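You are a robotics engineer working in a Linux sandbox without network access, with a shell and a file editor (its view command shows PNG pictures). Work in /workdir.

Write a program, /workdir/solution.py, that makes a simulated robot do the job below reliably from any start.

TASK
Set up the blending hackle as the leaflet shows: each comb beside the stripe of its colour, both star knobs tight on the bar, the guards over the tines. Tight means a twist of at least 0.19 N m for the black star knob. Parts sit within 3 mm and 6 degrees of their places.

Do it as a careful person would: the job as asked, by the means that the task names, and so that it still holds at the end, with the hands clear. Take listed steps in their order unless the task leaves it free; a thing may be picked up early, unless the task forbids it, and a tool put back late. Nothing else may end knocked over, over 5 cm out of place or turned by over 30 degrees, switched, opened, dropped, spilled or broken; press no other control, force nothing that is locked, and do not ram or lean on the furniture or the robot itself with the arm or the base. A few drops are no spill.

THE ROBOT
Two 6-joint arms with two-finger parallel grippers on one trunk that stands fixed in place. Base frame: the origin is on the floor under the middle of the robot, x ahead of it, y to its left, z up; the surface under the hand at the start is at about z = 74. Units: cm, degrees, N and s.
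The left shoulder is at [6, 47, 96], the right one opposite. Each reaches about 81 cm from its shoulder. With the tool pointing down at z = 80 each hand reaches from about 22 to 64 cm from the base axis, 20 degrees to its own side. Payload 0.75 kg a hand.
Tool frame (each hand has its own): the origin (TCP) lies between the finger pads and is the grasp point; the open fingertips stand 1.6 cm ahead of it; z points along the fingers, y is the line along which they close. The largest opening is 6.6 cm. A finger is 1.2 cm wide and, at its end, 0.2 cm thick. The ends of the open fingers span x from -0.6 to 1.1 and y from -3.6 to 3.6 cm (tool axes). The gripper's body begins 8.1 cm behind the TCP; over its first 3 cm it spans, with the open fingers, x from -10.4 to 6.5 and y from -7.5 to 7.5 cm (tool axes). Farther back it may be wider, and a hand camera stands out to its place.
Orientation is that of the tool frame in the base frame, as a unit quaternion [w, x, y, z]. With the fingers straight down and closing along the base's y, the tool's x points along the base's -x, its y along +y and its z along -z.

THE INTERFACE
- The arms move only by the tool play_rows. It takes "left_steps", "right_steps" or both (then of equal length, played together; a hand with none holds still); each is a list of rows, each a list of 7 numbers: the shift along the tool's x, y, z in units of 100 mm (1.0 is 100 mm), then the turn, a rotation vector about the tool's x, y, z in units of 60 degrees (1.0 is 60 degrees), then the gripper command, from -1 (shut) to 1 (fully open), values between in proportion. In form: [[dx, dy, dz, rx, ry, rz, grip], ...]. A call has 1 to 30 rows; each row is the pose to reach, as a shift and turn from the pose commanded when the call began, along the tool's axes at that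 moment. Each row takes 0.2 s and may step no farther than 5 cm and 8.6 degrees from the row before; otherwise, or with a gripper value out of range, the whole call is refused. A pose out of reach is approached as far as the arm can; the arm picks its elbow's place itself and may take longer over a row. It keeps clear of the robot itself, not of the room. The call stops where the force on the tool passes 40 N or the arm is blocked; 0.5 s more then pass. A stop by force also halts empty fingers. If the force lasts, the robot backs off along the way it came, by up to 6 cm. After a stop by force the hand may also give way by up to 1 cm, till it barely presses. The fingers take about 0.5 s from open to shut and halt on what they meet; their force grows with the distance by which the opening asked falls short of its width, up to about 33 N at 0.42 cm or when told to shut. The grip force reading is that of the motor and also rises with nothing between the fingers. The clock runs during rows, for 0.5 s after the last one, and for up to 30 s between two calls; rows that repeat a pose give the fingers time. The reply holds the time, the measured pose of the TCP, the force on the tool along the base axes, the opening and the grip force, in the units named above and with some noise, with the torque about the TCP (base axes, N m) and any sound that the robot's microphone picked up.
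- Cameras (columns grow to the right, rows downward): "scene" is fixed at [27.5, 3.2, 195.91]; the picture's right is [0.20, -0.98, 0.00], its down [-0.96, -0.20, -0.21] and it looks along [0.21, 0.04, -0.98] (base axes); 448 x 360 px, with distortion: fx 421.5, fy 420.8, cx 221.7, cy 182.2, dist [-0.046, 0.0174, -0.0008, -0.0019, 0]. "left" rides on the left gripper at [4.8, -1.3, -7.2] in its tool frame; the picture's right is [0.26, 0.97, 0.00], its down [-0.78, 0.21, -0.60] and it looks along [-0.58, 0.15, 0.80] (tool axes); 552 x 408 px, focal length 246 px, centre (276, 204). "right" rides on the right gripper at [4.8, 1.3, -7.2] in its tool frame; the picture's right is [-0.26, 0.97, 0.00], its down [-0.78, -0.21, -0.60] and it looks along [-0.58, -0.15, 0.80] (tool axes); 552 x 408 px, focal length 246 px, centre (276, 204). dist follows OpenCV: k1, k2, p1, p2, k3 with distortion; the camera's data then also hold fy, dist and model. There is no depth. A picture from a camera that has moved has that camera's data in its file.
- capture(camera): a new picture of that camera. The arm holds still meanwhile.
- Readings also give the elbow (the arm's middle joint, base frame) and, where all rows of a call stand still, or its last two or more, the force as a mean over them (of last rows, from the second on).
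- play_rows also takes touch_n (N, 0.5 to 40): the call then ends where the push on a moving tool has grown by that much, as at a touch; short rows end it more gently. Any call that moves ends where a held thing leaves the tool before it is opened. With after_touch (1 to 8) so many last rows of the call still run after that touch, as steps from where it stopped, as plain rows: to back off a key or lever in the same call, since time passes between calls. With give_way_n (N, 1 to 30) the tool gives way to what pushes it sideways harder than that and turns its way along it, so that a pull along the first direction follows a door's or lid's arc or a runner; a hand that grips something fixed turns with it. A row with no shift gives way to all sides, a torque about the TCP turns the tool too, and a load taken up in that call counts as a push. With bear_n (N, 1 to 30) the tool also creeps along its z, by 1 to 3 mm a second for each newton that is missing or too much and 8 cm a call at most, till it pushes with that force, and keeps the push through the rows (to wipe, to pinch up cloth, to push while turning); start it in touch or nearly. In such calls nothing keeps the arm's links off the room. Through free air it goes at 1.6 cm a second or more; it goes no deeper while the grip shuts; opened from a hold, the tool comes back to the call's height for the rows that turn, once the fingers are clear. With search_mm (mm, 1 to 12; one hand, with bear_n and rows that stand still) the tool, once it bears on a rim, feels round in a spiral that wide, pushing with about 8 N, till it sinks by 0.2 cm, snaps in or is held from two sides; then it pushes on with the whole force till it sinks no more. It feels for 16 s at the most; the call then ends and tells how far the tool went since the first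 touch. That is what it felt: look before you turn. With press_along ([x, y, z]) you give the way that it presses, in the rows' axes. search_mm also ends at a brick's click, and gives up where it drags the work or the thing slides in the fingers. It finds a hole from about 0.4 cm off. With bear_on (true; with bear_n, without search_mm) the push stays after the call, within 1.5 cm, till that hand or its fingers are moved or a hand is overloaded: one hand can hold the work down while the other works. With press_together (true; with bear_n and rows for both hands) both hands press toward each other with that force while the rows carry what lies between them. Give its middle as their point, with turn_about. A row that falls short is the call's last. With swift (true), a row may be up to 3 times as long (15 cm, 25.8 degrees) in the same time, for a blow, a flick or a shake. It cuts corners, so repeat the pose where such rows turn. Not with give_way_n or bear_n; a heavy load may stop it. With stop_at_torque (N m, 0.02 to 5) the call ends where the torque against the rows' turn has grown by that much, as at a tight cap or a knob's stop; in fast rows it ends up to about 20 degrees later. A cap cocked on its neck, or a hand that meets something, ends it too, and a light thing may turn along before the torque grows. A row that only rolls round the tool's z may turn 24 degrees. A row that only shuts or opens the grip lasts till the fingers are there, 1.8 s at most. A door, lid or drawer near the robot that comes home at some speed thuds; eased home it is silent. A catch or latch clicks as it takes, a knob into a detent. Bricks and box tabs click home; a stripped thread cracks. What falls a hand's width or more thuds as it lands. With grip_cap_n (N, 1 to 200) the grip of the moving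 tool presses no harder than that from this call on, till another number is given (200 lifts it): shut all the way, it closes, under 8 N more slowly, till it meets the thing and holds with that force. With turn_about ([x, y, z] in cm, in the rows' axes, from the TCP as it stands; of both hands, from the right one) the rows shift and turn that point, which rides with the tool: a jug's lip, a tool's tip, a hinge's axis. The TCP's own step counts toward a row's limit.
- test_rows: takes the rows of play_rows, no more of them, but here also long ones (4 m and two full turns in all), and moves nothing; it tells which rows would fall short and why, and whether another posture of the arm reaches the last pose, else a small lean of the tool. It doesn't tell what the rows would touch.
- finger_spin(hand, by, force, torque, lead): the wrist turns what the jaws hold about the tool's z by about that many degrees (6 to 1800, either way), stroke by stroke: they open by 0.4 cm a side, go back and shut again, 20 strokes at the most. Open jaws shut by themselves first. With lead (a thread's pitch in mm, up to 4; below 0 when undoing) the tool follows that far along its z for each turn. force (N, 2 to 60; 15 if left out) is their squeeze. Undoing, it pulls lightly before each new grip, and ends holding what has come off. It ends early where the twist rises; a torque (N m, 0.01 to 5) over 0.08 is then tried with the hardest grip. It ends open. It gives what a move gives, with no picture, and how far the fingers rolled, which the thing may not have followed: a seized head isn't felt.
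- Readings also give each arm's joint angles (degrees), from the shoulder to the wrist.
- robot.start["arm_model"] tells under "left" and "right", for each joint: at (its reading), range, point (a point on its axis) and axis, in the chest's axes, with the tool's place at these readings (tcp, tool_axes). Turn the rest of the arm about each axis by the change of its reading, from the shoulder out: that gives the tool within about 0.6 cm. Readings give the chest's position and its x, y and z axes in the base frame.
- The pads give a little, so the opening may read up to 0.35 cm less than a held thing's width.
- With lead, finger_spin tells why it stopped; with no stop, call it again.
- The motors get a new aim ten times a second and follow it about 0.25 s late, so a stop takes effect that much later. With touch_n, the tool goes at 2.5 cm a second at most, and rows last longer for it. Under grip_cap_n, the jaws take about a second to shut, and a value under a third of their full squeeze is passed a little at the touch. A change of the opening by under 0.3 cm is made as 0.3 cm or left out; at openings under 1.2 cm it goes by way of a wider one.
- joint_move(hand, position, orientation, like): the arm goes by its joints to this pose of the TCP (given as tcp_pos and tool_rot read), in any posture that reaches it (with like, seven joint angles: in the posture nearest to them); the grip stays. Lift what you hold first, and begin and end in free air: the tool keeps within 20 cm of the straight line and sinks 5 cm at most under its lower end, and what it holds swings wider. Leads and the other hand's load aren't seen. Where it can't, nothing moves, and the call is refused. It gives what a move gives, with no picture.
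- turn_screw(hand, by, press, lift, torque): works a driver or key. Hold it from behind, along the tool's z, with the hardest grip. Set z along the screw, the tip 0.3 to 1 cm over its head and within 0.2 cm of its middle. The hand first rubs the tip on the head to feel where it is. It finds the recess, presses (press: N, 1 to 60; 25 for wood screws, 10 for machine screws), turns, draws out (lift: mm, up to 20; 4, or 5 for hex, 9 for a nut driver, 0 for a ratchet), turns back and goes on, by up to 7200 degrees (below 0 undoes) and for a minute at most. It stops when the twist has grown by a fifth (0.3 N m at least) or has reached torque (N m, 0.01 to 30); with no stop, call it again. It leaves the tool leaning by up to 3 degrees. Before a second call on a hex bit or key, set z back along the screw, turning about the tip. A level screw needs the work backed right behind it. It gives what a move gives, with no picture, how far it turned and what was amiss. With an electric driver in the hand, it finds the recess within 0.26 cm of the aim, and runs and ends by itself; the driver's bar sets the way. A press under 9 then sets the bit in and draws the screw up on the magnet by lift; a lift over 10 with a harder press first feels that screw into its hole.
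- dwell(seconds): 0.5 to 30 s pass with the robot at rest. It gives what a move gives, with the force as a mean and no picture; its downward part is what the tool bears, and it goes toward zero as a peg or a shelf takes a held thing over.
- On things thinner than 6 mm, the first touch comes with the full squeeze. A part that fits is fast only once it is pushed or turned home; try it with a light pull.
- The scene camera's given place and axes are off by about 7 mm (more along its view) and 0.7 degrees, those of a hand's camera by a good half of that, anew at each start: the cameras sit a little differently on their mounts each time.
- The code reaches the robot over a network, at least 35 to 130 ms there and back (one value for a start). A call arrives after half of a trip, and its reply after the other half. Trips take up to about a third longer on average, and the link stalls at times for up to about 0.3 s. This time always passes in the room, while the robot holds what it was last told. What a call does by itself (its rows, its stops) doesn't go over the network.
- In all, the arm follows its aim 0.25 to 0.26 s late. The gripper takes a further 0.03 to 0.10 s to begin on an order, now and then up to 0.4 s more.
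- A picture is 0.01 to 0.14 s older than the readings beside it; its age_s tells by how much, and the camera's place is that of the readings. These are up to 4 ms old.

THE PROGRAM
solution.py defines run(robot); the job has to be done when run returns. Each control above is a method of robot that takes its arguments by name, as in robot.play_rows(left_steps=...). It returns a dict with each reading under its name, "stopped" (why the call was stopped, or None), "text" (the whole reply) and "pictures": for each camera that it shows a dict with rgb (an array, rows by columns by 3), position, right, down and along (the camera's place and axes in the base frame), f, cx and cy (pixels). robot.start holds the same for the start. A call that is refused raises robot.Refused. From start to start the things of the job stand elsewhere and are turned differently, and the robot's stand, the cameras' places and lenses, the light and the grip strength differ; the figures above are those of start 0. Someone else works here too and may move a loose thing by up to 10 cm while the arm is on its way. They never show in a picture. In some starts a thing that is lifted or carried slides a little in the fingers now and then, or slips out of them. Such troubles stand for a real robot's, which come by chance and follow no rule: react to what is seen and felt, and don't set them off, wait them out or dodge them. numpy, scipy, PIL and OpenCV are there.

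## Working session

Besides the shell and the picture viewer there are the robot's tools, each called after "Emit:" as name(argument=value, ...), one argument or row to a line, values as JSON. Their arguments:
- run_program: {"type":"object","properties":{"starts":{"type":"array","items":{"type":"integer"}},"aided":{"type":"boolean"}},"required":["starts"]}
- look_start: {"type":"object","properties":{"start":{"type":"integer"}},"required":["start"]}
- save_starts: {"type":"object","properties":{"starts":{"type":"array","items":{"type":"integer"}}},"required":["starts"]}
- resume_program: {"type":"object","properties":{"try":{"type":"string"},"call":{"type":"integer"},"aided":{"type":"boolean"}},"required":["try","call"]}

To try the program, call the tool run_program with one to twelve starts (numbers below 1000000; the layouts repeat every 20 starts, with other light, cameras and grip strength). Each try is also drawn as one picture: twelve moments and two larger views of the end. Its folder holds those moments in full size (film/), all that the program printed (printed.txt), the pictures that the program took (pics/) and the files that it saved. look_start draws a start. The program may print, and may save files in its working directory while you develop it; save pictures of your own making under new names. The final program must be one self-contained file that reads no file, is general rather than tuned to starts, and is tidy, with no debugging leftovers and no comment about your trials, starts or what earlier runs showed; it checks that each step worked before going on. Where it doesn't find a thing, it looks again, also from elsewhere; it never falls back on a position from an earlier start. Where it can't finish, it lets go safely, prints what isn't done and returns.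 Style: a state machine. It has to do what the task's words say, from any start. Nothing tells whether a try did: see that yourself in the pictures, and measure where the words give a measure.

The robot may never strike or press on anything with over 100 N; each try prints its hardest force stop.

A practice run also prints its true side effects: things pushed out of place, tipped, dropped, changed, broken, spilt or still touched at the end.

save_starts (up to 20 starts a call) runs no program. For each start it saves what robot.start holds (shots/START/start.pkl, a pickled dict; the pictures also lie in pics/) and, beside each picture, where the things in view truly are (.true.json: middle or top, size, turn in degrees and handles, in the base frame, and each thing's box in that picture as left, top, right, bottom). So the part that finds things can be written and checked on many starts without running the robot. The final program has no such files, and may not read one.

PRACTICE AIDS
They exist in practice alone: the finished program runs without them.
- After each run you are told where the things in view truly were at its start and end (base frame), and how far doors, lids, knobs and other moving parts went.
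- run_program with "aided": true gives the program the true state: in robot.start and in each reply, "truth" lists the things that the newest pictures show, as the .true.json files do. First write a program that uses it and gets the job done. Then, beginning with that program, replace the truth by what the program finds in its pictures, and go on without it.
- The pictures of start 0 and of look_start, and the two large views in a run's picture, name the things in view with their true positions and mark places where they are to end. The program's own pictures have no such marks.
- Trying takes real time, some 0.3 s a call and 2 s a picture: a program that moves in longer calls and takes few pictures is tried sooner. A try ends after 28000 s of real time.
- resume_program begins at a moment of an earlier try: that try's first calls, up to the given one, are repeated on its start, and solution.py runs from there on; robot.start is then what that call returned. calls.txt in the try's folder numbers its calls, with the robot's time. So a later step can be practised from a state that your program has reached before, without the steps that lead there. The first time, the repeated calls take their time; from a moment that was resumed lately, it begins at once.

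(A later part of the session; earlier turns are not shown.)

```bash
cd /workdir && cat src/90_job.py
```

```text
# ------------------------------------------------------------------ the job

TIGHT, FIRM = 0.21, 0.3  # N m: the least twist that a knob may be left with, and what it is turned to if the grip allows
KNOB_RIM, KNOB_REST = STUD_TOP - BAR_HEIGHT, 0.6  # over its seat: on top of the stud, and on the thread's start
GUARD_TWIST = 2.0  # this wedges a guard level between the ends of its row of tines
EASY_REACH = 57.0  # this far from its shoulder a hand still reaches the table upright
SETBACKS, MOST_STEPS = 14, 160


class State(enum.Enum):
    CALIBRATE, SURVEY, CHOOSE, STAGE, TOW, COMB, BAR, KNOB, TIGHTEN, GUARD, INSPECT, RECOVER, FINISH, END = range(14)


STEPS = {BLUE_COMB: State.COMB, RED_COMB: State.COMB, BAR: State.BAR, KNOB: State.KNOB, GUARD: State.GUARD}


class Job(Hands):
    """The state machine. Each state has a method of its name, which checks its work and gives the next state."""

    def __init__(self, robot):
        super().__init__(robot)
        self.robot = robot
        self.kind = None  # of the part that is next by the leaflet
        self.slack = []  # the knobs that are on their studs and not tight yet
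        self.towed_to = None
        self.pulls = self.setbacks = 0

    def run(self):
        state = State.CALIBRATE
        for count in itertools.count():
            state = self.step(state if count < MOST_STEPS else State.FINISH)
            if state is State.END:
                break

    def step(self, state):
        try:
            return getattr(self, state.name.lower())()
        except (Trouble, self.robot.Refused) as trouble:
            print(f"{state.name.lower()}: {trouble}")
            self.setbacks += 1
            if state is State.FINISH:
                return State.END
            if self.setbacks >= SETBACKS:
                return State.FINISH
            return State.CHOOSE if isinstance(trouble, Rethink) else State.RECOVER

    def calibrate(self):
        for arm in self.arms:
            if not arm.find_fingers(self.robot.start["pictures"][arm.name]):
                arm.go(lookout(arm, 0), straight=False)
                arm.find_fingers(self.robot.capture(camera=arm.name)["pictures"][arm.name])
        return State.SURVEY

    def survey(self):
        self.park(*self.arms)
        for arm in self.arms:
            arm.opening = OPEN
        views = self.look_round()
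        if self.kind:
            self.review([BLUE_COMB, RED_COMB] if self.kind is RED_COMB else [self.kind])
        self.take_stock(views)
        return State.CHOOSE

    def review(self, kinds):
        """Looks anew which seats of these kinds are taken."""
        views = []
        for kind in kinds:
            for seat in SEATS[kind]:
                known, pose = self.sitter(kind, seat), self.seated(kind, seat, views, but=self.loose)
                if known and pose is None:
                    self.fitted.remove(known)
                    self.slack = [knob for knob in self.slack if knob is not known]
                elif pose is not None and not known:
                    self.fitted.append(Part(kind, seat))
                    self.slack += self.fitted[-1:] * (kind is KNOB)

    def choose(self):
        self.kind = KNOB if self.slack else next((kind for kind in SEATS if self.empty_seats(kind)), None)
        if self.kind is None:
            return State.INSPECT
        if self.parts(KNOB) and not self.knob_at_hand() and not self.slack and (self.kind is KNOB or self.setbacks < 2):
            return State.STAGE
        if self.towed_to is None or not within(self.block, self.towed_to, 4, 10):
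            return State.TOW
        if self.slack:
            return State.TIGHTEN
        if not self.parts(self.kind):
            raise Trouble(f"no {self.kind.name} is to be seen")
        return STEPS[self.kind]

    def parts(self, kind):
        return [part for part in self.loose if part.kind is kind]

    # -- the block

    def tow(self):
        """One step towards having the block where both arms reach all of its places."""
        fault, pull = Tow(self).plan()
        for bar in self.parts(BAR):
            if self.pulls < 10 and Tow(self, [bar]).plan()[0] < fault - 0.5:
                self.pulls += 1
                return self.pass_on(self.nearest_arm(bar.pose), bar, flat(self.edge + 20, self.wall + 8, TABLE, 0))
        if pull is None or self.pulls >= 14:
            self.towed_to = self.block
            return State.CHOOSE
        self.pulls += 1
        self.pull(*pull)
        return State.TOW

    def pull(self, side, end, heading, length):
        """Drags the block by a stud, with the fingers closing along the way."""
        arm, way = self.left if side > 0 else self.right, turn(z=heading)[:3, 0]
        handle = shift(end * STUD_X, 0, 1.25 + BAR_HEIGHT * (not self.empty_seats(BAR)))
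        point = (self.block @ handle)[:3, 3]
        bearing = arm.bearing(point)
        facing = bearing + wrap(heading + 90 - bearing, 180)
        # A nearly straight arm feels its own friction as a large force, so the hand leans till the elbow is bent.
        most = 42 - 16 * abs(np.cos(np.radians(heading - bearing)))
        lean = next((lean for lean in range(0, 44, 2) if min(
            arm.solve(hand_pose(point + step, facing, lean, bearing))[2] for step in (0, length * way))
            > (55 if lean < most else 36)), 44)
        lift = 0.012 * lean * abs(np.cos(np.radians(heading - bearing)))

        def grasp(block):
            return hand_pose((block @ handle)[:3, 3] + [0, 0, lift], facing, lean, bearing) @ shift(z=0.85)

        self.make_way(arm)
        arm.opening = 4.0
        self.travel({arm: arm.nearest(grasp(self.block) @ shift(z=-6))})
        before = self.block
        start = grasp(self.see_seat(arm.view(), np.eye(4)))
        if not within(before, self.block, 1.5, 4):
            return
        grip([arm], 2.2)
        arm.go(start @ shift(z=-2.5), start, speed=1.0)
        grip([arm], 0)
        force, origin, stops = np.zeros(3), arm.tips, 0
        for step in range(int(length / 2) + 6):
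            gone = (arm.tips - origin) @ way
            if gone > length - 0.6 or arm.width < 0.3 or stops > 2:
                break
            goal = arm.nearest(shift(*way * min(gone + min(0.7 + 0.5 * step, 2), length)) @ start)
            stops += not arm.go(goal, speed=0.8, free=False, push=np.r_[force[:2], 7], may_stop=True)
            force = arm.push()
        arm.go(arm.pose, free=False)
        grip([arm], 2.4)
        self.block = shift(*(arm.tips - origin)[:2]) @ self.block
        self.calibration.add("block", self.block)
        arm.opening = 4.0
        arm.go(arm.nearest(arm.pose @ shift(z=-3)), speed=1.5)
        self.travel({arm: lookout(arm, 3)})
        self.see_seat(arm.view(), np.eye(4))

    # -- the parts

    def relay(self, kind):
        """The place behind the block where the hands pass a part to each other."""
        along = self.block @ turn(z=0 if self.block[1, 0] > 0 else 180)
        return along @ shift(0, -RELAY, TABLE - BLOCK_TOP + kind.height)

    def pass_on(self, arm, part, wish):
        """Moves a part to free ground near the wish."""
        grasps = self.grasps_towards(arm, part, wish)
        if grasps is None:
            raise Trouble(f"the fingers can't get at the {part.kind.name}")
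        self.make_way(arm)
        self.take(part, {arm: grasps})
        self.put_down(wish)
        return State.CHOOSE

    def knob_arm(self):
        """The hand that is to fit the next knob. Each serves the stud on its side, the left one first."""
        seats = self.empty_seats(KNOB)
        return self.left if len(seats) > 1 else self.nearest_arm(self.block @ seats[0])

    def knob_at_hand(self):
        arm, knob = self.knob_arm(), self.next_part(KNOB)
        return (arm.distance(knob.pose[:3, 3]) < EASY_REACH and arm.side * knob.pose[1, 3] > 22 and not toppled(knob.pose)
                and self.grasp_for(arm, knob, KNOB.grasps(LEAN)) is not None)

    def stage(self):
        """One step towards having the next knob upright beside the hand that is to fit it.

        That is done early, since the hands pass it to each other where the block and its tines will be."""
        arm, knob = self.knob_arm(), self.next_part(KNOB)
        beside = flat(self.edge + 8, 52 * arm.side, TABLE + KNOB.height, 0)
        if self.grasps_towards(arm, knob, beside):
            return self.pass_on(arm, knob, beside)
        between = flat(self.edge + 5, 0, TABLE + KNOB.height, 0) if self.towed_to is None else self.relay(KNOB)
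        return self.pass_on(self.right if arm is self.left else self.left, knob, shift(y=2 * arm.side) @ between)

    def turned_for(self, arm, seat):
        """The seat, turned the way that suits the hand that holds its part."""
        ways = [seat @ turn(z=angle) for angle in arm.part.kind.turns]
        best = self.easiest(arm, [self.block @ way @ inverse(arm.hold) for way in ways], 0)
        if best is None:
            raise Trouble(f"the {arm.part.kind.name}'s place is out of reach")
        return ways[best]

    def confirm(self, arm, seat):
        """Lets go of the held part and looks whether it sits in its seat. Then it counts as fitted."""
        part = self.let_go()
        if self.seated(part.kind, seat, [], arm, [part]) is None:
            raise Trouble(f"the {part.kind.name} does not sit in its place")
        self.loose.remove(part)
        self.fitted.append(part)
        part.pose = seat

    def next_part(self, kind):
        """The loose part to take next: one that lies on the block, or else the one nearest to the hand it is for."""
        arms = [self.knob_arm()] if kind is KNOB else self.arms
        return min(self.parts(kind), key=lambda part: min(arm.distance(part.pose[:3, 3]) for arm in arms)
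                   - 100 * (kind.bottom(part.pose) > BLOCK_TOP - POCKET_DEPTH - 0.3))

    def comb(self):
        comb = self.next_part(self.kind)
        arm = self.nearest_arm(comb.pose)
        seat = max(self.empty_seats(self.kind), key=lambda seat: arm.distance((self.block @ seat)[:3, 3]))
        lean = next((lean for lean in range(4, 44, 2) if any(
            arm.reaches(self.block @ seat @ shift(z=2.5) @ grasp) for grasp in self.kind.grasps(lean))), 44) + 2
        self.make_way(arm)
        self.take(comb, {arm: self.kind.grasps(lean)})
        seat = self.turned_for(arm, seat)
        self.lower(seat, POCKET_DEPTH)
        self.confirm(arm, seat)
        return State.CHOOSE

    def bar(self):
        bar = self.next_part(BAR)
        bar.pose = bar.pose @ turn(z=0 if bar.pose[1, 0] > 0 else 180)
        choices = {self.right: BAR.grasps(BAR_LEAN, -BAR_GRIP)[:1], self.left: BAR.grasps(BAR_LEAN, -BAR_GRIP)[1:]}
        if any(self.easiest(arm, [bar.pose @ grasps[0]], BAR.opening, [bar], 1) is None for arm, grasps in choices.items()):
            return self.pass_on(self.nearest_arm(bar.pose), bar, self.relay(BAR))
        self.take(bar, choices)
        seat = SEATS[BAR][0] @ turn(z=0 if self.block[1, 0] > 0 else 180)
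        self.lower(seat, STUD_TOP, feel=True)
        self.confirm(self.right, seat)
        return State.CHOOSE

    def knob(self):
        arm, knob = self.knob_arm(), self.next_part(KNOB)
        seat = max(self.empty_seats(KNOB), key=lambda seat: arm.side * (self.block @ seat)[1, 3])
        self.make_way(arm)
        self.take(knob, {arm: KNOB.grasps(LEAN)})
        held = seat @ turn(z=180 * (seat[0, 3] > 0) + yaw_of(KNOB.grasps(LEAN)[0] @ arm.hold))
        self.lower(held, KNOB_RIM, KNOB_REST, feel=True)
        self.stroke(arm, arm.pose @ arm.hold @ turn(z=-STROKE) @ inverse(arm.hold), KNOB_REST)
        self.slack.append(knob)
        self.fitted.append(knob)
        knob.pose, arm.part = seat @ shift(z=KNOB_REST), None
        return State.TIGHTEN

    @staticmethod
    def stroke(arm, goal, height):
        """Turns the knob in the fingers. While it is high on its thread they press it down, lest it be lifted off."""
        arm.go(goal, speed=1.2 if height < 0.12 else 3.5, free=False, push=np.array([0, 0, -4.0 * (height > 0.3)]),
               may_stop=True, stop_at_torque=FIRM + 0.03)

    def tighten(self):
        """Turns a knob down its stud, stroke by stroke, till the wrist feels the twist that it is to have."""
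        knob = self.slack[0]
        seat = flat(*knob.pose[:2, 3], SEATS[KNOB][0][2, 3], 180 * (knob.pose[0, 3] > 0))
        place, height = self.block @ seat, knob.pose[2, 3] - seat[2, 3]
        arm, twists = self.nearest_arm(place), []

        def grasp(angle):
            return arm.nearest(place @ shift(z=height) @ turn(z=angle) @ KNOB.grasps(LEAN)[0])

        if arm.opening > 0:
            self.make_way(arm)
            arm.opening = KNOB.opening
            self.travel({arm: arm.nearest(shift(z=3) @ grasp(0))})
            place = self.see_seat(arm.view(), seat)
            arm.go(grasp(0), speed=1.0)
        for _ in range(50):
            grip([arm], KNOB.width + 0.9)
            arm.go(grasp(STROKE))
            view = arm.view()
            place = self.see_seat(view, seat)
            fit = KNOB.fit_seated(view, place @ shift(z=height), self.screens([knob]))
            if fit.share < 0.45:
                raise Trouble("the knob is not on its stud")
            height = difference(place, fit.pose)[2]
            knob.pose = seat @ shift(z=height)
            for _ in range(3):
                if not within(arm.pose, grasp(STROKE), 0.3, 5):
                    arm.go(grasp(STROKE))
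            grip([arm], 0)
            self.stroke(arm, grasp(-STROKE), height)
            if height < 0.2:
                twists.append(arm.twist())
                if twists[-1] >= FIRM or np.greater(twists, TIGHT).sum() >= 4:
                    self.slack.remove(knob)
                    break
        grip([arm], KNOB.width + 0.9)
        arm.go(grasp(0))
        self.rise([arm], 3)
        if knob in self.slack:
            raise Trouble("the knob does not get tight")
        return State.CHOOSE

    def guard(self):
        guard = self.next_part(GUARD)
        arm = self.nearest_arm(guard.pose)
        seat = max(self.empty_seats(GUARD), key=lambda seat: (self.block @ seat)[0, 3])
        self.make_way(arm)
        self.take(guard, {arm: GUARD.grasps(LEAN, -GUARD_GRIP)})
        seat = self.turned_for(arm, seat)
        self.lower(seat, GUARD_HEIGHT - GUARD_ROOF, 0.1, twist=GUARD_TWIST)
        self.confirm(arm, seat)
        return State.CHOOSE

    # -- the end

    def inspect(self):
        """Looks over all seats once more. A guard that has come off is put on again."""
        self.kind = GUARD
        self.review(SEATS)
        return State.SURVEY if [kind for kind in SEATS if self.empty_seats(kind)] == [GUARD] else State.FINISH

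    def recover(self):
        """Sets down what is held and gets the hands clear, so that the table can be looked over anew."""
        for arm in self.arms:
            arm.resume()
        if self.holders():
            part = self.holders()[0].part
            try:
                self.put_down(level(part.pose))
            except Trouble:
                self.let_go()
        for arm in self.arms:
            if arm.opening == 0:
                grip([arm], arm.width + 1.4)
        return State.SURVEY

    def finish(self):
        self.recover()
        self.park(*self.arms)
        left = [f"{len(self.empty_seats(kind))} x {kind.name} not fitted" for kind in SEATS if self.empty_seats(kind)]
        left += ["a knob is not tight"] * bool(self.slack)
        print("Not done: " + ", ".join(left) if left else "The hackle is set up.")
        return State.END


def run(robot):
    Job(robot).run()
```

```bash
cd /workdir && cat src/30_arm.py
```

```text
# ------------------------------------------------------------------ the arms

SHOULDER = np.array([6.0, 47.0, 96.0])
UPPER_ARM, ELBOW_SET, FOREARM, HAND = 30.0, 5.955, 30.0, 19.97
JOINT_LOW = np.array([-170, -45, 33, -115, 14, -168])
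JOINT_HIGH = np.array([170, 66, 150, 115, 122, 168])
STIFFNESS = np.array([1.2, 4.0, 5.0, 0.8, 2.5, 0.15])  # N m a degree
OPEN = 6.6
LEANS = (-38.0, 50.0)  # within these the hand keeps off the table; above zero the camera is on the low side
TABLE = 74.0
DOWN = np.diag([-1.0, 1.0, -1.0, 1.0])
TIPS = shift(0.47, 0.0, 1.6)
CAMERAS = {
    "left": frame([[0.2563, -0.7758, -0.5765], [0.9666, 0.2055, 0.1531], [0, -0.5965, 0.8026]], [4.858, -1.2, -7.138]),
    "right": frame([[-0.2562, -0.7756, -0.5769], [0.9666, -0.2054, -0.1531], [0, -0.5969, 0.8024]],
                   [4.865, 1.263, -7.223]),
}
# How far the terms of an arm's error model may stray: base, flange, joint zeros, waves of the big joints, links.
ERROR_SIGMA = np.r_[[0.3] * 6, [0.15] * 3, [0.3] * 3, 1, 1, 1, 2.5, 1.5, 2.5, [0.45] * 6, 0.3, 0.3]


def hand_pose(point, heading, lean=0.0, towards=None):
    """The tool with its fingertips at the point, its camera facing the heading and its fingers leaning.

    They point away from the wrist towards the heading, unless another bearing is given."""
    towards = heading if towards is None else towards
    return shift(*point) @ turn(z=towards) @ turn(y=-lean) @ turn(z=heading - towards) @ DOWN @ inverse(TIPS)


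def forward(shoulder, angles, stretch=(0.0, 0.0)):
    waist, lift, elbow, roll, pitch, spin = angles
    return (shift(*shoulder) @ turn(z=waist) @ turn(y=lift) @ shift(ELBOW_SET, 0, UPPER_ARM + stretch[0])
            @ turn(y=elbow) @ shift(z=FOREARM + stretch[1]) @ turn(z=roll) @ turn(y=pitch) @ turn(z=spin)
            @ shift(z=HAND))


def backward(shoulder, pose):
    """The joint angles for a tool pose; for one out of reach, those of the straight arm."""
    wrist = pose[:3, 3] - HAND * pose[:3, 2] - shoulder
    upper, span = np.hypot(UPPER_ARM, ELBOW_SET), np.linalg.norm(wrist)
    bend = np.arctan2(ELBOW_SET, UPPER_ARM)
    cosines = (upper ** 2 + span ** 2 - FOREARM ** 2) / (2 * upper * span), \
        (span ** 2 - upper ** 2 - FOREARM ** 2) / (2 * upper * FOREARM)
    inner, outer = np.arccos(np.clip(cosines, -1, 1))
    waist, lift, elbow = np.degrees([np.arctan2(wrist[1], wrist[0]),
                                     np.arctan2(np.hypot(*wrist[:2]), wrist[2]) - inner - bend, outer + bend])
    rest = (turn(z=waist) @ turn(y=lift + elbow))[:3, :3].T @ pose[:3, :3]
    hand = np.arctan2(rest[1, 2], rest[0, 2]), np.arccos(np.clip(rest[2, 2], -1, 1)), np.arctan2(rest[2, 1], -rest[2, 0])
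    return np.r_[waist, lift, elbow, np.degrees(hand)]


def in_range(angles, spare=0.0):
    return bool(((angles > JOINT_LOW - spare) & (angles < JOINT_HIGH + spare)).all())


def finger_rows(width):
    """Samples along the dark outline of the two open fingertips."""
    rows = []
    for side in (1, -1):
        front, rear = np.array([[0.964, side * (width / 2 + 0.031), 1.672], [-0.016, side * (width / 2 - 0.019), 1.555]])
        for a, b, outward in ((front, front + [0.609, side * 1.275, -3], [1, 0, 0.6]), (front, rear, [0, -side, 0.5]),
                              (rear, rear + [-1.053, side * 0.285, -3], [-0.3, -side, 0])):
            rows.append(edge_rows(a, b, outward, -GREY, CAMERAS["left"][:3, 3], spacing=0.01))
    return np.vstack(rows)


def finger_body(side, levels):
    return Convex([[x, side * y, z] for z, xs, ys in levels for x in xs for y in ys])


FINGERS = {side: [finger_body(side, [(1.72, (-0.08, 1.02), (-0.05, 0.1)), (-4.2, (-2.15, 2.25), (0.45, 2.6))]),
                  finger_body(side, [(-4.05, (-2.1, 2.35), (0.4, 2.5)), (-4.7, (-2.3, 3.0), (0.4, 2.65)),
                                     (-6.2, (-2.8, 2.95), (0.4, 2.75))])] for side in (1, -1)}
PALM, WRIST = box(16.9, 15, -18, -8.1, x=-1.95), prism(5.5, -24, -18, 8)


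def finger_screens(pose, width):
    return [(pose @ shift(y=side * width / 2), bodies) for side, bodies in FINGERS.items()]


class Trouble(Exception):
    """A step did not work."""


class Rethink(Trouble):
    """A part was seen to lie otherwise than the step had reckoned with."""


class Arm:
    """One arm. Its poses are those of the real fingers: the motor readings corrected by an error model."""

    def __init__(self, robot, name):
        self.robot, self.name = robot, name
        self.side = 1 if name == "left" else -1
        self.shoulder = SHOULDER * [1, self.side, 1]
        self.errors = np.zeros(len(ERROR_SIGMA))
        self.mount = CAMERAS[name]
        self.gains = np.ones(3)
        self.opening = OPEN
        self.part = self.hold = self.taken = None  # what it holds; how that lies in it now, and did at first
        self.read(robot.start)
        self.resume()

    def read(self, reply):
        w, x, y, z = reply[self.name + "_tool_rot"]
        joints = np.delete(reply[self.name + "_joint angles"], 2) * [-self.side, 1, 1, -self.side, 1, -self.side]
        axes = Rotation.from_quat([x, y, z, w]).as_matrix() + forward(self.shoulder, joints)[:3, :3]
        self.angles = backward(self.shoulder, frame(axes, reply[self.name + "_tcp_pos"]))
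        self.width = reply[self.name + "_grip_width"]
        self.reply = reply

    def pose_at(self, angles, errors=None):
        errors = self.errors if errors is None else errors
        wave = np.radians(2 * (angles[:3] - [-35 * self.side, 35, 70]))
        angles = angles + errors[12:18] + np.r_[errors[18:21] * np.sin(wave) + errors[21:24] * (np.cos(wave) - 1), 0, 0, 0]
        base = moved(shift(*self.shoulder), errors[:6])
        return moved(base @ forward(np.zeros(3), angles, errors[24:26]), errors[6:12])

    @property
    def pose(self):
        return self.pose_at(self.angles)

    @property
    def tips(self):
        return (self.pose @ TIPS)[:3, 3]

    def solve(self, pose):
        """The joint angles that put the real fingers at this pose."""
        ideal = angles = backward(self.shoulder, pose)
        aim = pose
        for _ in range(3):
            aim = pose @ inverse(self.pose_at(angles)) @ forward(self.shoulder, angles)
            angles = backward(self.shoulder, aim)
        angles[5] = ideal[5] + wrap(angles[5] - ideal[5])
        return angles

    def reaches(self, pose):
        return in_range(self.solve(pose))

    def nearest(self, pose):
        """The pose, tipped about the fingertips towards the shoulder as far as the arm's length needs."""
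        tips = (pose @ TIPS)[:3, 3]
        radial = flat(*tips, self.bearing(tips))
        for lean in range(40):
            tipped = radial @ turn(y=-lean) @ inverse(radial) @ pose
            if self.solve(tipped)[2] > JOINT_LOW[2] + 1:
                break
        return tipped

    def swung(self, point, offset):
        """The pose, turned about the wrist so that a point of the tool shifts by a small offset."""
        wrist = apply(self.pose, [0, 0, -HAND])
        lever = apply(self.pose, point) - wrist
        return shift(*wrist) @ turn(*np.degrees(np.cross(lever, offset) / (lever @ lever))) @ shift(*-wrist) @ self.pose

    def bearing(self, point):
        return np.degrees(np.arctan2(point[1] - self.shoulder[1], point[0] - self.shoulder[0]))

    def distance(self, point):
        return np.linalg.norm(point[:2] - self.shoulder[:2])

    def slack(self, angles):
        """How far each joint sags under its order, and how far friction lets it trail."""
        lift, fore = np.radians([angles[1], angles[1] + angles[2]])
        load = 5.4 * np.sin(lift + 0.17) + 2.9 * np.sin(fore)
        return (np.array([0, 0.2 + 0.14 * load, 0.35, 0, 0, 0]),
                np.array([0.06, 0.16 + 0.095 * abs(load), 0.2, 0.06, 0.06, 0.06]))

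    def levers(self, angles):
        """For each joint, its torque for a unit force on the fingertips along each of the base axes."""
        tips = [(forward(self.shoulder, angles + step) @ TIPS)[:3, 3] for step in np.r_[np.zeros((1, 6)), 1e-3 * np.eye(6)]]
        return np.degrees(np.array(tips[1:]) - tips[0]) * 10

    def order_for(self, angles, way, push=None):
        sag, trail = self.slack(angles)
        strain = 0 if push is None else self.levers(angles) @ push / STIFFNESS
        return forward(self.shoulder, angles - sag + way * trail + strain)

    def push(self):
        """The force of the fingertips, told by how far the joints stay from their orders."""
        sag, trail = self.slack(self.angles)
        strain = backward(self.shoulder, self.aim) + sag - self.way * trail - self.angles
        weight = 1 / (0.15 + 0.3 * trail[:5]) / STIFFNESS[:5]
        return np.linalg.lstsq(self.levers(self.angles)[:5] * weight[:, None],
                               (strain * STIFFNESS)[:5] * weight, rcond=None)[0]

    def twist(self):
        """The torque about the fingers' direction, in N m."""
        return abs(self.pose[:3, 2] @ self.reply[self.name + "_torque"])

    def resume(self):
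        """Takes up from the readings after the robot has moved or stopped by itself."""
        self.way, self.drawn = np.zeros(6), False
        self.aim = self.order_for(self.angles, self.way)

    def orders(self, path, push):
        """The orders that lead the joints along a path, each joint with the lead that its friction needs."""
        orders, before, turned = [], self.angles, self.angles[1]
        for angles in path:
            moving = np.abs(angles - before) > 0.04
            if moving[1] and (angles[1] - before[1]) * self.way[1] <= 0:
                turned = before[1]
            self.way = np.where(moving, np.sign(angles - before), self.way)
            before = np.where(moving, angles, before)
            orders.append(self.order_for(angles, self.way, push))
        self.drawn = abs(before[1] - turned) >= min(2.5, np.ptp(np.r_[self.angles[1], path[:, 1]]) / 2)
        return orders

    def settle(self):
        """Tells from the readings after a free move where the motors' aim really is.

        A shoulder that turned back at the very end may have stuck anywhere within its friction."""
        ways = [self.way] if self.drawn else [np.r_[self.way[0], way, self.way[2:]] for way in np.linspace(-1, 1, 9)]
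        drifts = np.array([difference(self.aim, self.order_for(self.angles, way)) for way in ways])
        sizes = np.linalg.norm(drifts[:, :3], axis=1)
        if sizes.min() > 1.6:
            raise Trouble(f"something is in the {self.name} hand's way")
        self.way = ways[sizes.argmin()]
        self.aim = moved(self.aim, drifts[sizes.argmin()] * (1.0 if sizes.min() > 0.5 else 0.6))

    def route(self, stations, speed=3.5, straight=True):
        """Joint angles for rows through the stations, at a speed in cm a row, slowing down at the end."""
        dense, last = [self.angles], self.pose
        for station in stations:
            step = difference(last, station)
            count = int(max(np.linalg.norm(step[:3]) / 2, np.linalg.norm(step[3:]) / 6)) + 1
            if straight:
                dense += [self.solve(moved(last, step * k / count)) for k in range(1, count + 1)]
            else:
                dense += list(np.linspace(dense[-1], self.solve(station), count + 1)[1:])
            last = station
        dense = np.array(dense)
        if not in_range(dense[-1], 3.5):
            raise Trouble(f"the {self.name} hand can't reach there")
        poses = [forward(self.shoulder, angles) for angles in dense]
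        steps = np.array([difference(a, b) for a, b in zip(poses, poses[1:])])
        lengths = np.maximum(np.linalg.norm(steps[:, :3], axis=1), np.linalg.norm(steps[:, 3:], axis=1) / 2.2)
        marks = np.r_[0, np.cumsum(np.maximum(lengths, 0.25 * np.abs(np.diff(dense, axis=0)).max(1)) + 1e-6)]
        stops, pace = [marks[-1]], min(speed, 0.12)
        while stops[-1] - pace > 0:
            stops.append(stops[-1] - pace)
            pace = min(speed, 2.5 * pace)
        return np.array([[np.interp(stop, marks, joint) for joint in dense.T] for stop in stops[::-1]])

    def go(self, *stations, speed=3.5, straight=True, **options):
        return drive({self: self.route(stations, speed, straight)}, **options)

    def feel(self):
        """Lets the robot feel round with the held part, pressing down, till that sinks.

        A search that runs out leaves the motors' aim unknown, so it is ended with a stop by touch."""
        down = -self.pose[2, :3]
        unknown = play([{self: self.aim}] * 2, True, bear_n=8, search_mm=4, press_along=down.tolist())
        self.resume()
        if unknown and self.go(shift(z=-2.5) @ self.pose, speed=0.2, free=False, may_stop=True, touch_n=1):
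            raise Trouble(f"the {self.name} hand feels nothing under it")

    def view(self, picture=None):
        picture = picture or self.robot.capture(camera=self.name)["pictures"][self.name]
        view = View(picture, self.pose @ self.mount, self.gains)
        view.arm, view.angles = self, self.angles
        view.screens = finger_screens(self.pose, self.width)
        return view

    def outlook(self, pose):
        """What the camera would have in sight with the open hand at this pose."""
        view = View(self.robot.start["pictures"][self.name], pose @ self.mount)
        view.screens = finger_screens(pose, OPEN)
        return view

    def balance(self, view):
        """Sets the camera's gains so that the table has its usual colour."""
        pixels = view.project(np.dstack([Plan((33, -45), (62, 45), 0.5).grid, np.full((58, 180), TABLE)]))
        colours = view.sample(cv2.blur(view.rgb, (5, 5)), pixels)[view.inside(pixels)] + 1
        logs = np.log(colours)
        warm, green = logs[:, 0] - logs[:, 2], logs[:, 1] - (logs[:, 0] + logs[:, 2]) / 2
        table = (np.abs(warm - 0.08) < 0.2) & (green > 0.06) & (colours[:, 1] > 60)
        if table.sum() > 200:
            change = np.array([132, 142, 127]) / np.median(colours[table], 0)
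            self.gains = self.gains * change
            view.rgb, view.shades = np.minimum(view.rgb * change, 255 * self.gains.min()).astype(np.float32), {}

    def find_fingers(self, picture):
        """Measures the camera's place on the gripper from the open fingers in its picture."""
        rows = finger_rows(self.width)
        fit = fit_pose([View(picture, CAMERAS[self.name])], lambda eye: rows, np.eye(4), [0.35] * 3 + [0.25] * 3,
                       (24, 24, 16, 10, 6, 4, 3, 2))
        self.mount = inverse(fit.pose) @ CAMERAS[self.name]
        return fit.share > 0.8


def drive(paths, free=True, push=None, may_stop=False, **options):
    """Leads arms along paths of joint angles, all at once. Tells whether they got through.

    A free move is one that touches nothing; push is the force that the fingertips are to exert."""
    count = max(len(path) for path in paths.values())
    orders = {}
    for arm, path in paths.items():
        marks = np.linspace(len(path), 1, count)[::-1] - 1
        orders[arm] = [arm.aim] + arm.orders(np.transpose([np.interp(marks, range(len(path)), joint)
                                                           for joint in np.transpose(path)]), push)
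    rows = []
    for index in range(count):
        steps = {arm: difference(*poses[index:index + 2]) for arm, poses in orders.items()}
        parts = int(max(max(np.linalg.norm(step[:3]) / 4.7, np.linalg.norm(step[3:]) / 8.4) for step in steps.values())) + 1
        rows += [{arm: moved(orders[arm][index], step * k / parts) for arm, step in steps.items()}
                 for k in range(1, parts + 1)]
    done = all(play(rows[first:first + 30], may_stop, **options) for first in range(0, len(rows), 30))
    if done and free:
        for arm in paths:
            arm.settle()
    return done


def grip(arms, opening):
    for arm in arms:
        arm.opening = opening
    play([{arm: arm.aim for arm in arms}] * 2)


def play(rows, may_stop=False, **options):
    """Sends rows, each an order for the same arms, to the motors."""
    for arm in rows[0]:
        grip = float(np.clip(2 * arm.opening / OPEN - 1, -1, 1))
        options[arm.name + "_steps"] = [(difference(arm.aim, row[arm]) / [10, 10, 10, 60, 60, 60]).tolist() + [grip]
                                        for row in rows]
    reply = arm.robot.play_rows(**options)
    for arm, order in rows[-1].items():
        arm.read(reply)
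        arm.aim = order
        if reply["stopped"]:
            arm.resume()
    if reply["stopped"] and not may_stop:
        raise Trouble(f"the {arm.name} arm was stopped: {reply['stopped']}")
    return not reply["stopped"]


class Calibration:
    """A Kalman filter over both arms' error models and the places of the things that lie flat on the table."""

    def __init__(self, arms):
        self.arms = arms
        self.values = np.zeros(2 * len(ERROR_SIGMA))
        self.covariance = np.diag(np.tile(ERROR_SIGMA, 2) ** 2)
        self.marks = {}

    def add(self, name, pose):
        """Starts a landmark anew near this pose."""
        if name not in self.marks:
            self.marks[name] = len(self.values), pose[2, 3]
            self.values, self.covariance = np.pad(self.values, (0, 3)), np.pad(self.covariance, (0, 3))
        own = slice(self.marks[name][0], self.marks[name][0] + 3)
        self.values[own] = pose[0, 3], pose[1, 3], yaw_of(pose)
        self.covariance[own], self.covariance[:, own] = 0, 0
        self.covariance[own, own] = np.diag([10.0, 10.0, 20.0]) ** 2

    def loosen(self, name, cm, degrees):
        """Allows for a landmark having crept."""
        own = self.marks[name][0] + np.arange(3)
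        self.covariance[own, own] += np.square([cm, cm, degrees])

    def place(self, name, values=None):
        first, height = self.marks[name]
        x, y, yaw = (self.values if values is None else values)[first:first + 3]
        return flat(x, y, height, yaw)

    def update(self, name, view, fit):
        """Takes in a sighting of a landmark, and puts the view's camera where the new model has it."""
        arm, size = view.arm, len(ERROR_SIGMA)
        seen = inverse(view.pose) @ fit.pose
        own = size * self.arms.index(arm) + np.arange(size)
        used = np.r_[own, self.marks[name][0] + np.arange(3)]
        noise = 4 * fit.covariance + np.diag([0.1, 0.1, 0.15, 0.8, 0.8, 0.3]) ** 2

        def misfit(values):
            return difference(self.place(name, values), arm.pose_at(view.angles, values[own]) @ arm.mount @ seen)

        for fresh in (False, True):
            values = self.values
            for _ in range(2):
                slopes, now = np.zeros((6, len(values))), misfit(values)
                slopes[:, used] = np.array([misfit(values + 1e-3 * step) - now
                                            for step in np.eye(len(values))[used]]).T * 1e3
                surprise = now + slopes @ (self.values - values)
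                weight = np.linalg.inv(slopes @ self.covariance @ slopes.T + noise)
                gain = self.covariance @ slopes.T @ weight
                values = self.values - gain @ surprise
            self.surprise = surprise @ weight @ surprise
            if self.surprise < 30:
                self.values, self.covariance = values, self.covariance - gain @ slopes @ self.covariance
                break
            if not fresh:
                self.add(name, flat(*fit.pose[:2, 3], self.marks[name][1], yaw_of(fit.pose)))
        for number, each in enumerate(self.arms):
            each.errors = self.values[size * number:size * (number + 1)].copy()
        view.move_to(arm.pose_at(view.angles) @ arm.mount)
        return view.pose @ seen
```

```bash
cd /workdir && cat src/60_tow.py src/50_room.py
```

```text
# ------------------------------------------------------------------ planning the block's way

SAFE = 87.8  # a hand and what it holds clear everything above this height
LEAN, BAR_LEAN = 12.0, 22.0  # of the fingers; leaning away from the tines keeps them off these
STROKE = 38.0  # a knob is turned from this far before the block's axis to this far past it
BAR_GRIP, GUARD_GRIP = 10.6, 5.5  # how far from their middles these are held
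RELAY = 10.8  # how far behind the block's middle the hands pass things to each other


class Tow:
    """Plans the pulls on the block's studs that bring it to where both arms can work on it.

    Level points and directions are complex numbers here."""

    STEP, SWING = 2.0, 29.0  # cm of a step; how far from the pulled stud the block pivots
    OUTLINE = np.r_[np.add.outer(np.linspace(-14.7, 14.7, 25), [5j, -5j]).ravel(),
                    np.add.outer(np.linspace(-5j, 5j, 9), [14.7, -14.7]).ravel()]

    def __init__(self, room, but=()):
        self.room, self.gap = room, room.open_ground([BLOCK, *but])

    @staticmethod
    def overreach(arm, tips, z, heading, lean=LEAN):
        back, up = (HAND + TIPS[2, 3]) * np.array([np.sin(np.radians(lean)), np.cos(np.radians(lean))])
        return np.hypot(np.abs(tips - back * heading - complex(*arm.shoulder[:2])), z + up - arm.shoulder[2]) - 58.5

    def fault(self, centre, axis):
        """By how many cm the block misses a good place for the work."""
        left, right = self.room.arms
        axis = np.where(axis.imag < 0, -axis, axis)
        outline, relay = centre[:, None] + axis[:, None] * self.OUTLINE, centre - 1j * RELAY * axis
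        faults = [self.room.edge + 1.2 - outline.real.min(1), 1.2 - self.gap(outline).min(1),
                  self.overreach(right, relay, TABLE, axis, 28),
                  self.overreach(left, relay + BAR_GRIP * axis, SAFE, -axis, BAR_LEAN),
                  self.overreach(right, relay - BAR_GRIP * axis, SAFE, axis, BAR_LEAN)]
        for side in (1, -1):
            row, stroke = centre + side * 1j * POCKET_Y * axis, np.exp(side * 1j * np.radians(STROKE))
            faults += [self.overreach(left, row + POCKET_X[0] * axis, BLOCK_TOP + 7, -axis, 30),
                       self.overreach(right, row - GUARD_GRIP * axis, SAFE + 1.5, axis),
                       self.overreach(left, centre + STUD_X * axis, BLOCK_TOP + 4, -axis * stroke),
                       self.overreach(right, centre - STUD_X * axis, BLOCK_TOP + 4, axis * stroke)]
        return np.linalg.norm(np.maximum(faults, 0), axis=0)

    def plan(self):
        """The fault that the best series of pulls leaves, and its first pull: arm, stud, heading, length."""
        block, edge = self.room.block, self.room.edge
        centre, axis = np.array([complex(*block[:2, 3])]), np.array([complex(*block[:2, 0])])
        outline = centre + axis * self.OUTLINE
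        least_gap, rear = min(self.gap(outline).min() - 0.25, 0.3), max(outline.real.max() + 0.3, edge + WORK_DEPTH)
        pulls = np.array(list(itertools.product((1, -1), (1, -1), range(0, 360, 15))))
        cost, first = np.zeros(1), np.zeros((1, 4))
        fault = self.fault(centre, axis)[0]
        best = 3 * fault, fault, None
        for depth in range(5 if fault > 0.9 else 0):
            node, pull = np.divmod(np.arange(len(centre) * len(pulls)), len(pulls))
            state, reached = (centre[node], axis[node], cost[node] + 1, first[node], pulls[pull]), []
            for length in self.STEP * np.arange(1, 9):
                centre, axis, cost, first, pull = state
                side, end, heading = pull.T
                way, stud = np.exp(1j * np.radians(heading)), centre + end * STUD_X * axis
                radial = stud - (SHOULDER[0] + 1j * side * SHOULDER[1])
                outward = (way * radial.conj()).real / np.abs(radial)
                lean = 2.8 * np.maximum(np.abs(radial) + self.STEP * np.maximum(outward, 0) - 58.5, 0)
                axis = axis * np.exp(1j * end * self.STEP * (way / axis).imag / self.SWING)
                centre = stud + self.STEP * way - end * STUD_X * axis
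                outline = centre[:, None] + axis[:, None] * self.OUTLINE
                gap = self.gap(outline).min(1)
                cost = cost + self.STEP * (0.05 + 0.008 * lean * np.abs(outward) + 0.3 * np.maximum(outward, 0)
                                           + 0.15 * np.maximum(1.5 - gap, 0))
                first = first if depth else np.c_[pull, np.full(len(pull), length)]
                fine = ((lean < 32) & (lean * np.abs(outward) < 23) & (outward < 0.7) & (gap > least_gap)
                        & (centre.real > edge + 4.5) & (outline.real.min(1) > max(edge - 1, 20.5))
                        & (outline.real.max(1) < rear))
                state = [values[fine] for values in (centre, axis, cost, first, pull)]
                reached.append(state)
            centre, axis, cost, first, _ = (np.concatenate(values) for values in zip(*reached))
            if len(centre) == 0:
                break
            fault = self.fault(centre, axis)
            winner = (cost + 3 * fault).argmin()
            if cost[winner] + 3 * fault[winner] < best[0]:
                best = cost[winner] + 3 * fault[winner], fault[winner], first[winner]
            order = np.argsort(cost + 0.6 * fault)
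            cells = np.c_[centre.real / 1.2, centre.imag / 1.2, np.angle(axis ** 2, deg=True) / 9][order].round()
            keep = order[np.sort(np.unique(cells, axis=0, return_index=True)[1])[:500]]
            centre, axis, cost, first = centre[keep], axis[keep], cost[keep], first[keep]
        return best[1:]


# ------------------------------------------------------------------ what is where

WORK_DEPTH = 35.0  # things are put no farther than this behind the table's edge
GROUND = Plan((10, -80), (90, 70), 0.25)
LOOKOUTS = [((29, 35, 106), 0, 10), ((42, 52, 104), -90, 0), ((42, 35, 104), -90, 0), ((38, 17, 104), -90, 5)]


def lookout(arm, number, survey=0):
    """Where a hand looks from; each further survey does so from somewhere else."""
    point, heading, lean = LOOKOUTS[number]
    swing = np.sin(2.0 * survey)
    point = np.add(point, [4 * swing, 3 * np.sin(3.7 * survey), -3 * abs(swing)])
    return hand_pose(point * [1, arm.side, 1], (heading + 12 * swing) * arm.side, lean)


class Room:
    """The table and the things on it, as the hand cameras have shown them."""

    def __init__(self, robot):
        self.arms = self.left, self.right = Arm(robot, "left"), Arm(robot, "right")
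        self.calibration = Calibration(self.arms)
        self.edge = self.wall = None  # the table's front edge, and its right end
        self.block = self.bare = None
        self.surveys = 0
        self.trays, self.loose, self.fitted = {}, [], []

    def things(self, but=()):
        """Pose and kind of all that rests on the table, leaving out the given parts and kinds."""
        found = [(pose, TRAY, None) for pose in self.trays.values()] + [(p.pose, p.kind, p) for p in self.loose]
        if self.block is not None:
            found += [(self.block, BLOCK, None)] + [(self.block @ p.pose, p.kind, p) for p in self.fitted]
        return [(pose, kind) for pose, kind, part in found if kind not in but and (part is None or part not in but)]

    def screens(self, but=()):
        held = [(arm.pose @ arm.hold, arm.part.kind) for arm in self.arms if arm.part and arm.part not in but]
        return [(pose, kind.bodies) for pose, kind in self.things([TRAY, *but]) + held]

    def obstacles(self, but=()):
        return np.vstack([apply(pose, kind.skin) for pose, kind in self.things(but)])

    def open_ground(self, but=(), bare=False):
        """A function that tells how far level points, given as complex numbers, lie from the things.

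        With bare, all that was not seen to be the table's bare top counts as a thing too."""
        free = self.bare.copy() if bare else np.ones_like(self.bare)
        for pose, kind in self.things(but):
            GROUND.paint(free, apply(pose, kind.skin), 0)
        gaps = GROUND.cell * np.subtract(*(cv2.distanceTransform(mask, cv2.DIST_L2, 5) for mask in (free, 1 - free)))
        return lambda points: gaps[GROUND.cells(points.real, points.imag)]

    def free_spots(self, kind, wish):
        """Poses in which a part can stand free on the table; the roomiest and nearest to the wish first."""
        steps, half = np.arange(-25.0, 26.0), (kind.size[0] - kind.size[1]) / 2
        offsets, gap, spots = np.add.outer(steps, 1j * steps).ravel(), self.open_ground(bare=True), []
        centres = complex(*wish[:2, 3]) + offsets
        for yaw in (0, 8, -8, 16, -16):
            spine = np.linspace(-half, half, 2 + int(2 * half)) * np.exp(1j * np.radians(yaw_of(wish) + yaw))
            room = gap(centres[:, None] + spine).min(1) - kind.size[1] / 2
            cost = np.abs(offsets) + 0.15 * abs(yaw) + 6 * np.maximum(2.0 - room, 0)
            spots += [(cost[k], flat(centres[k].real, centres[k].imag, TABLE + kind.height, yaw_of(wish) + yaw))
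                      for k in np.argsort(cost + 1e3 * (room < 0.4))[:80] if room[k] >= 0.4]
        return [pose for _, pose in sorted(spots, key=lambda spot: spot[0])]

    def see_block(self, view):
        """Finds the block in the view. Gives its pose as this view has it, or None."""
        screens, fit = self.screens([BLOCK]), None
        if self.block is not None:
            fit = fit_pose([view], block_model, self.block, [1, 1, 0.5, 2, 2, 3], NEAR, screens)
            if fit.share < 0.75:
                fit = fit_pose([view], block_model, self.block, [2, 2, 1, 3, 3, 5], (16, *WIDE), screens)
        searched = fit is None or fit.share < 0.7
        if searched:
            fit = best_fit([view], block_model, search_block([view]), [3, 3, 1.5, 4, 4, 8], WIDE)
            fit = fit_pose([view], block_model, with_blue_left(view, fit.pose), [1, 1, 1, 3, 3, 3], NEAR, screens)
        if fit.share < 0.7 or fit.count < (40 if searched else 12):
            return None
        if "block" not in self.calibration.marks:
            self.calibration.add("block", flat(*fit.pose[:2, 3], BLOCK_TOP, yaw_of(fit.pose)))
        self.calibration.loosen("block", 0.03, 0.07)
        seen = self.calibration.update("block", view, fit)
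        self.block = self.calibration.place("block")
        return fit_pose([view], block_model, seen, [0.5, 0.5, 0.2, 0.2, 0.2, 1], (2, 1.5),
                        self.screens([BLOCK]), self.block).pose

    def see_tray(self, view, side):
        name, sigma, fit = f"tray {side}", [3, 3, 1.5, 3, 3, 5], None
        if side in self.trays:
            fit = fit_pose([view], tray_model, self.trays[side], sigma, WIDE)
        if fit is None or fit.share < 0.6:
            fit = fit_pose([view], tray_model, search_tray([view], side)[1], sigma, WIDE)
        if fit.share > 0.6 and fit.count > 40:
            if side not in self.trays:
                self.calibration.add(name, flat(*fit.pose[:2, 3], TRAY_TOP, yaw_of(fit.pose)))
            self.calibration.update(name, view, fit)
            self.trays[side] = self.calibration.place(name)

    def look_round(self):
        """Looks over the whole table from both sides, finds the block and the trays anew and gives the views."""
        views = []
        for number in range(len(LOOKOUTS)):
            last = number == len(LOOKOUTS) - 1
            for arms in ([[arm] for arm in self.arms] if last else [self.arms]):
                drive({arm: arm.route([lookout(arm, number, self.surveys)], straight=False) for arm in arms})
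                for arm in arms:
                    views.append(arm.view())
                    if number == 0 and self.edge is None:
                        arm.balance(views[-1])
                    if not last:
                        self.see_tray(views[-1], arm.side)
                    if number > 0:
                        self.see_block(views[-1])
                    if last:
                        arm.go(lookout(arm, number - 1), straight=False)
        self.surveys += 1
        if self.block is None:
            raise Trouble("the block is not to be seen")
        self.trays = {side: self.calibration.place(f"tray {side}") for side in self.trays}
        for view in views:
            view.move_to(view.arm.pose_at(view.angles) @ view.arm.mount)
        self.edge = self.edge or search_border(views, (12, -45), (48, 45), 0)
        self.wall = self.wall or search_border(views, (self.edge + 2, -82), (self.edge + 36, -54), 1)
        return views

    def take_stock(self, views):
        """Finds the bare ground and the loose parts in the views."""
        known, self.loose = self.loose, []
        for view in views:
            view.hide(self.screens())
        self.bare = (GROUND.layer(views, "table", TABLE, unseen=-1) > -0.3).astype(np.uint8)
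        GROUND.paint(self.bare, apply(self.block, box(BLOCK_LENGTH + 4, BLOCK_WIDTH + 4, 0, 1).corners), 1)
        self.bare = cv2.morphologyEx(self.bare, cv2.MORPH_CLOSE, disc(1 / GROUND.cell))
        self.bare[GROUND.grid[..., 0] < self.edge + 0.5] = 0
        for kind in (BLUE_COMB, RED_COMB, BAR, GUARD, KNOB):
            parts = self.spot(kind, views, [part.pose for part in known if part.kind is kind])
            self.loose += parts
            for view in views:
                view.hide([(part.pose, kind.bodies) for part in parts])

    def spot(self, kind, views, hints=()):
        """The loose parts of a kind that these views show. They are also looked for where the hints put them."""
        fits, wanted = [], len(self.empty_seats(kind))
        for guess in [*hints, *kind.search(views, (self.edge + 0.5, -66), (self.edge + 46, 58))] if wanted else ():
            points = apply(guess, kind.model(np.array([0.0, 10.0, 30.0]))[:, :3])
            ranked = sorted(views, key=lambda v: -v.shows(points).mean() / np.linalg.norm(v.eye - guess[:3, 3]))
            fits.append(max((kind.fit(view, guess, NEAR) for view in ranked[:3]), key=Fit.worth))
        parts = []
        for fit in sorted(fits, key=Fit.worth, reverse=True):
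            middle = apply(fit.pose, [kind.skin.mean(0)])
            if fit.share > 0.55 and fit.count > 12 and not any(
                    body.distance(apply(inverse(part.pose), middle))[0] < 0.8 for part in parts for body in kind.bodies):
                parts.append(Part(kind, fit.pose if kind.falls and toppled(fit.pose) else level(fit.pose)))
        return parts[:wanted]

    def sitter(self, kind, seat):
        return next((part for part in self.fitted if part.kind is kind and apart(seat, part.pose) < 1), None)

    def empty_seats(self, kind):
        return [seat for seat in SEATS[kind] if not self.sitter(kind, seat)]
```

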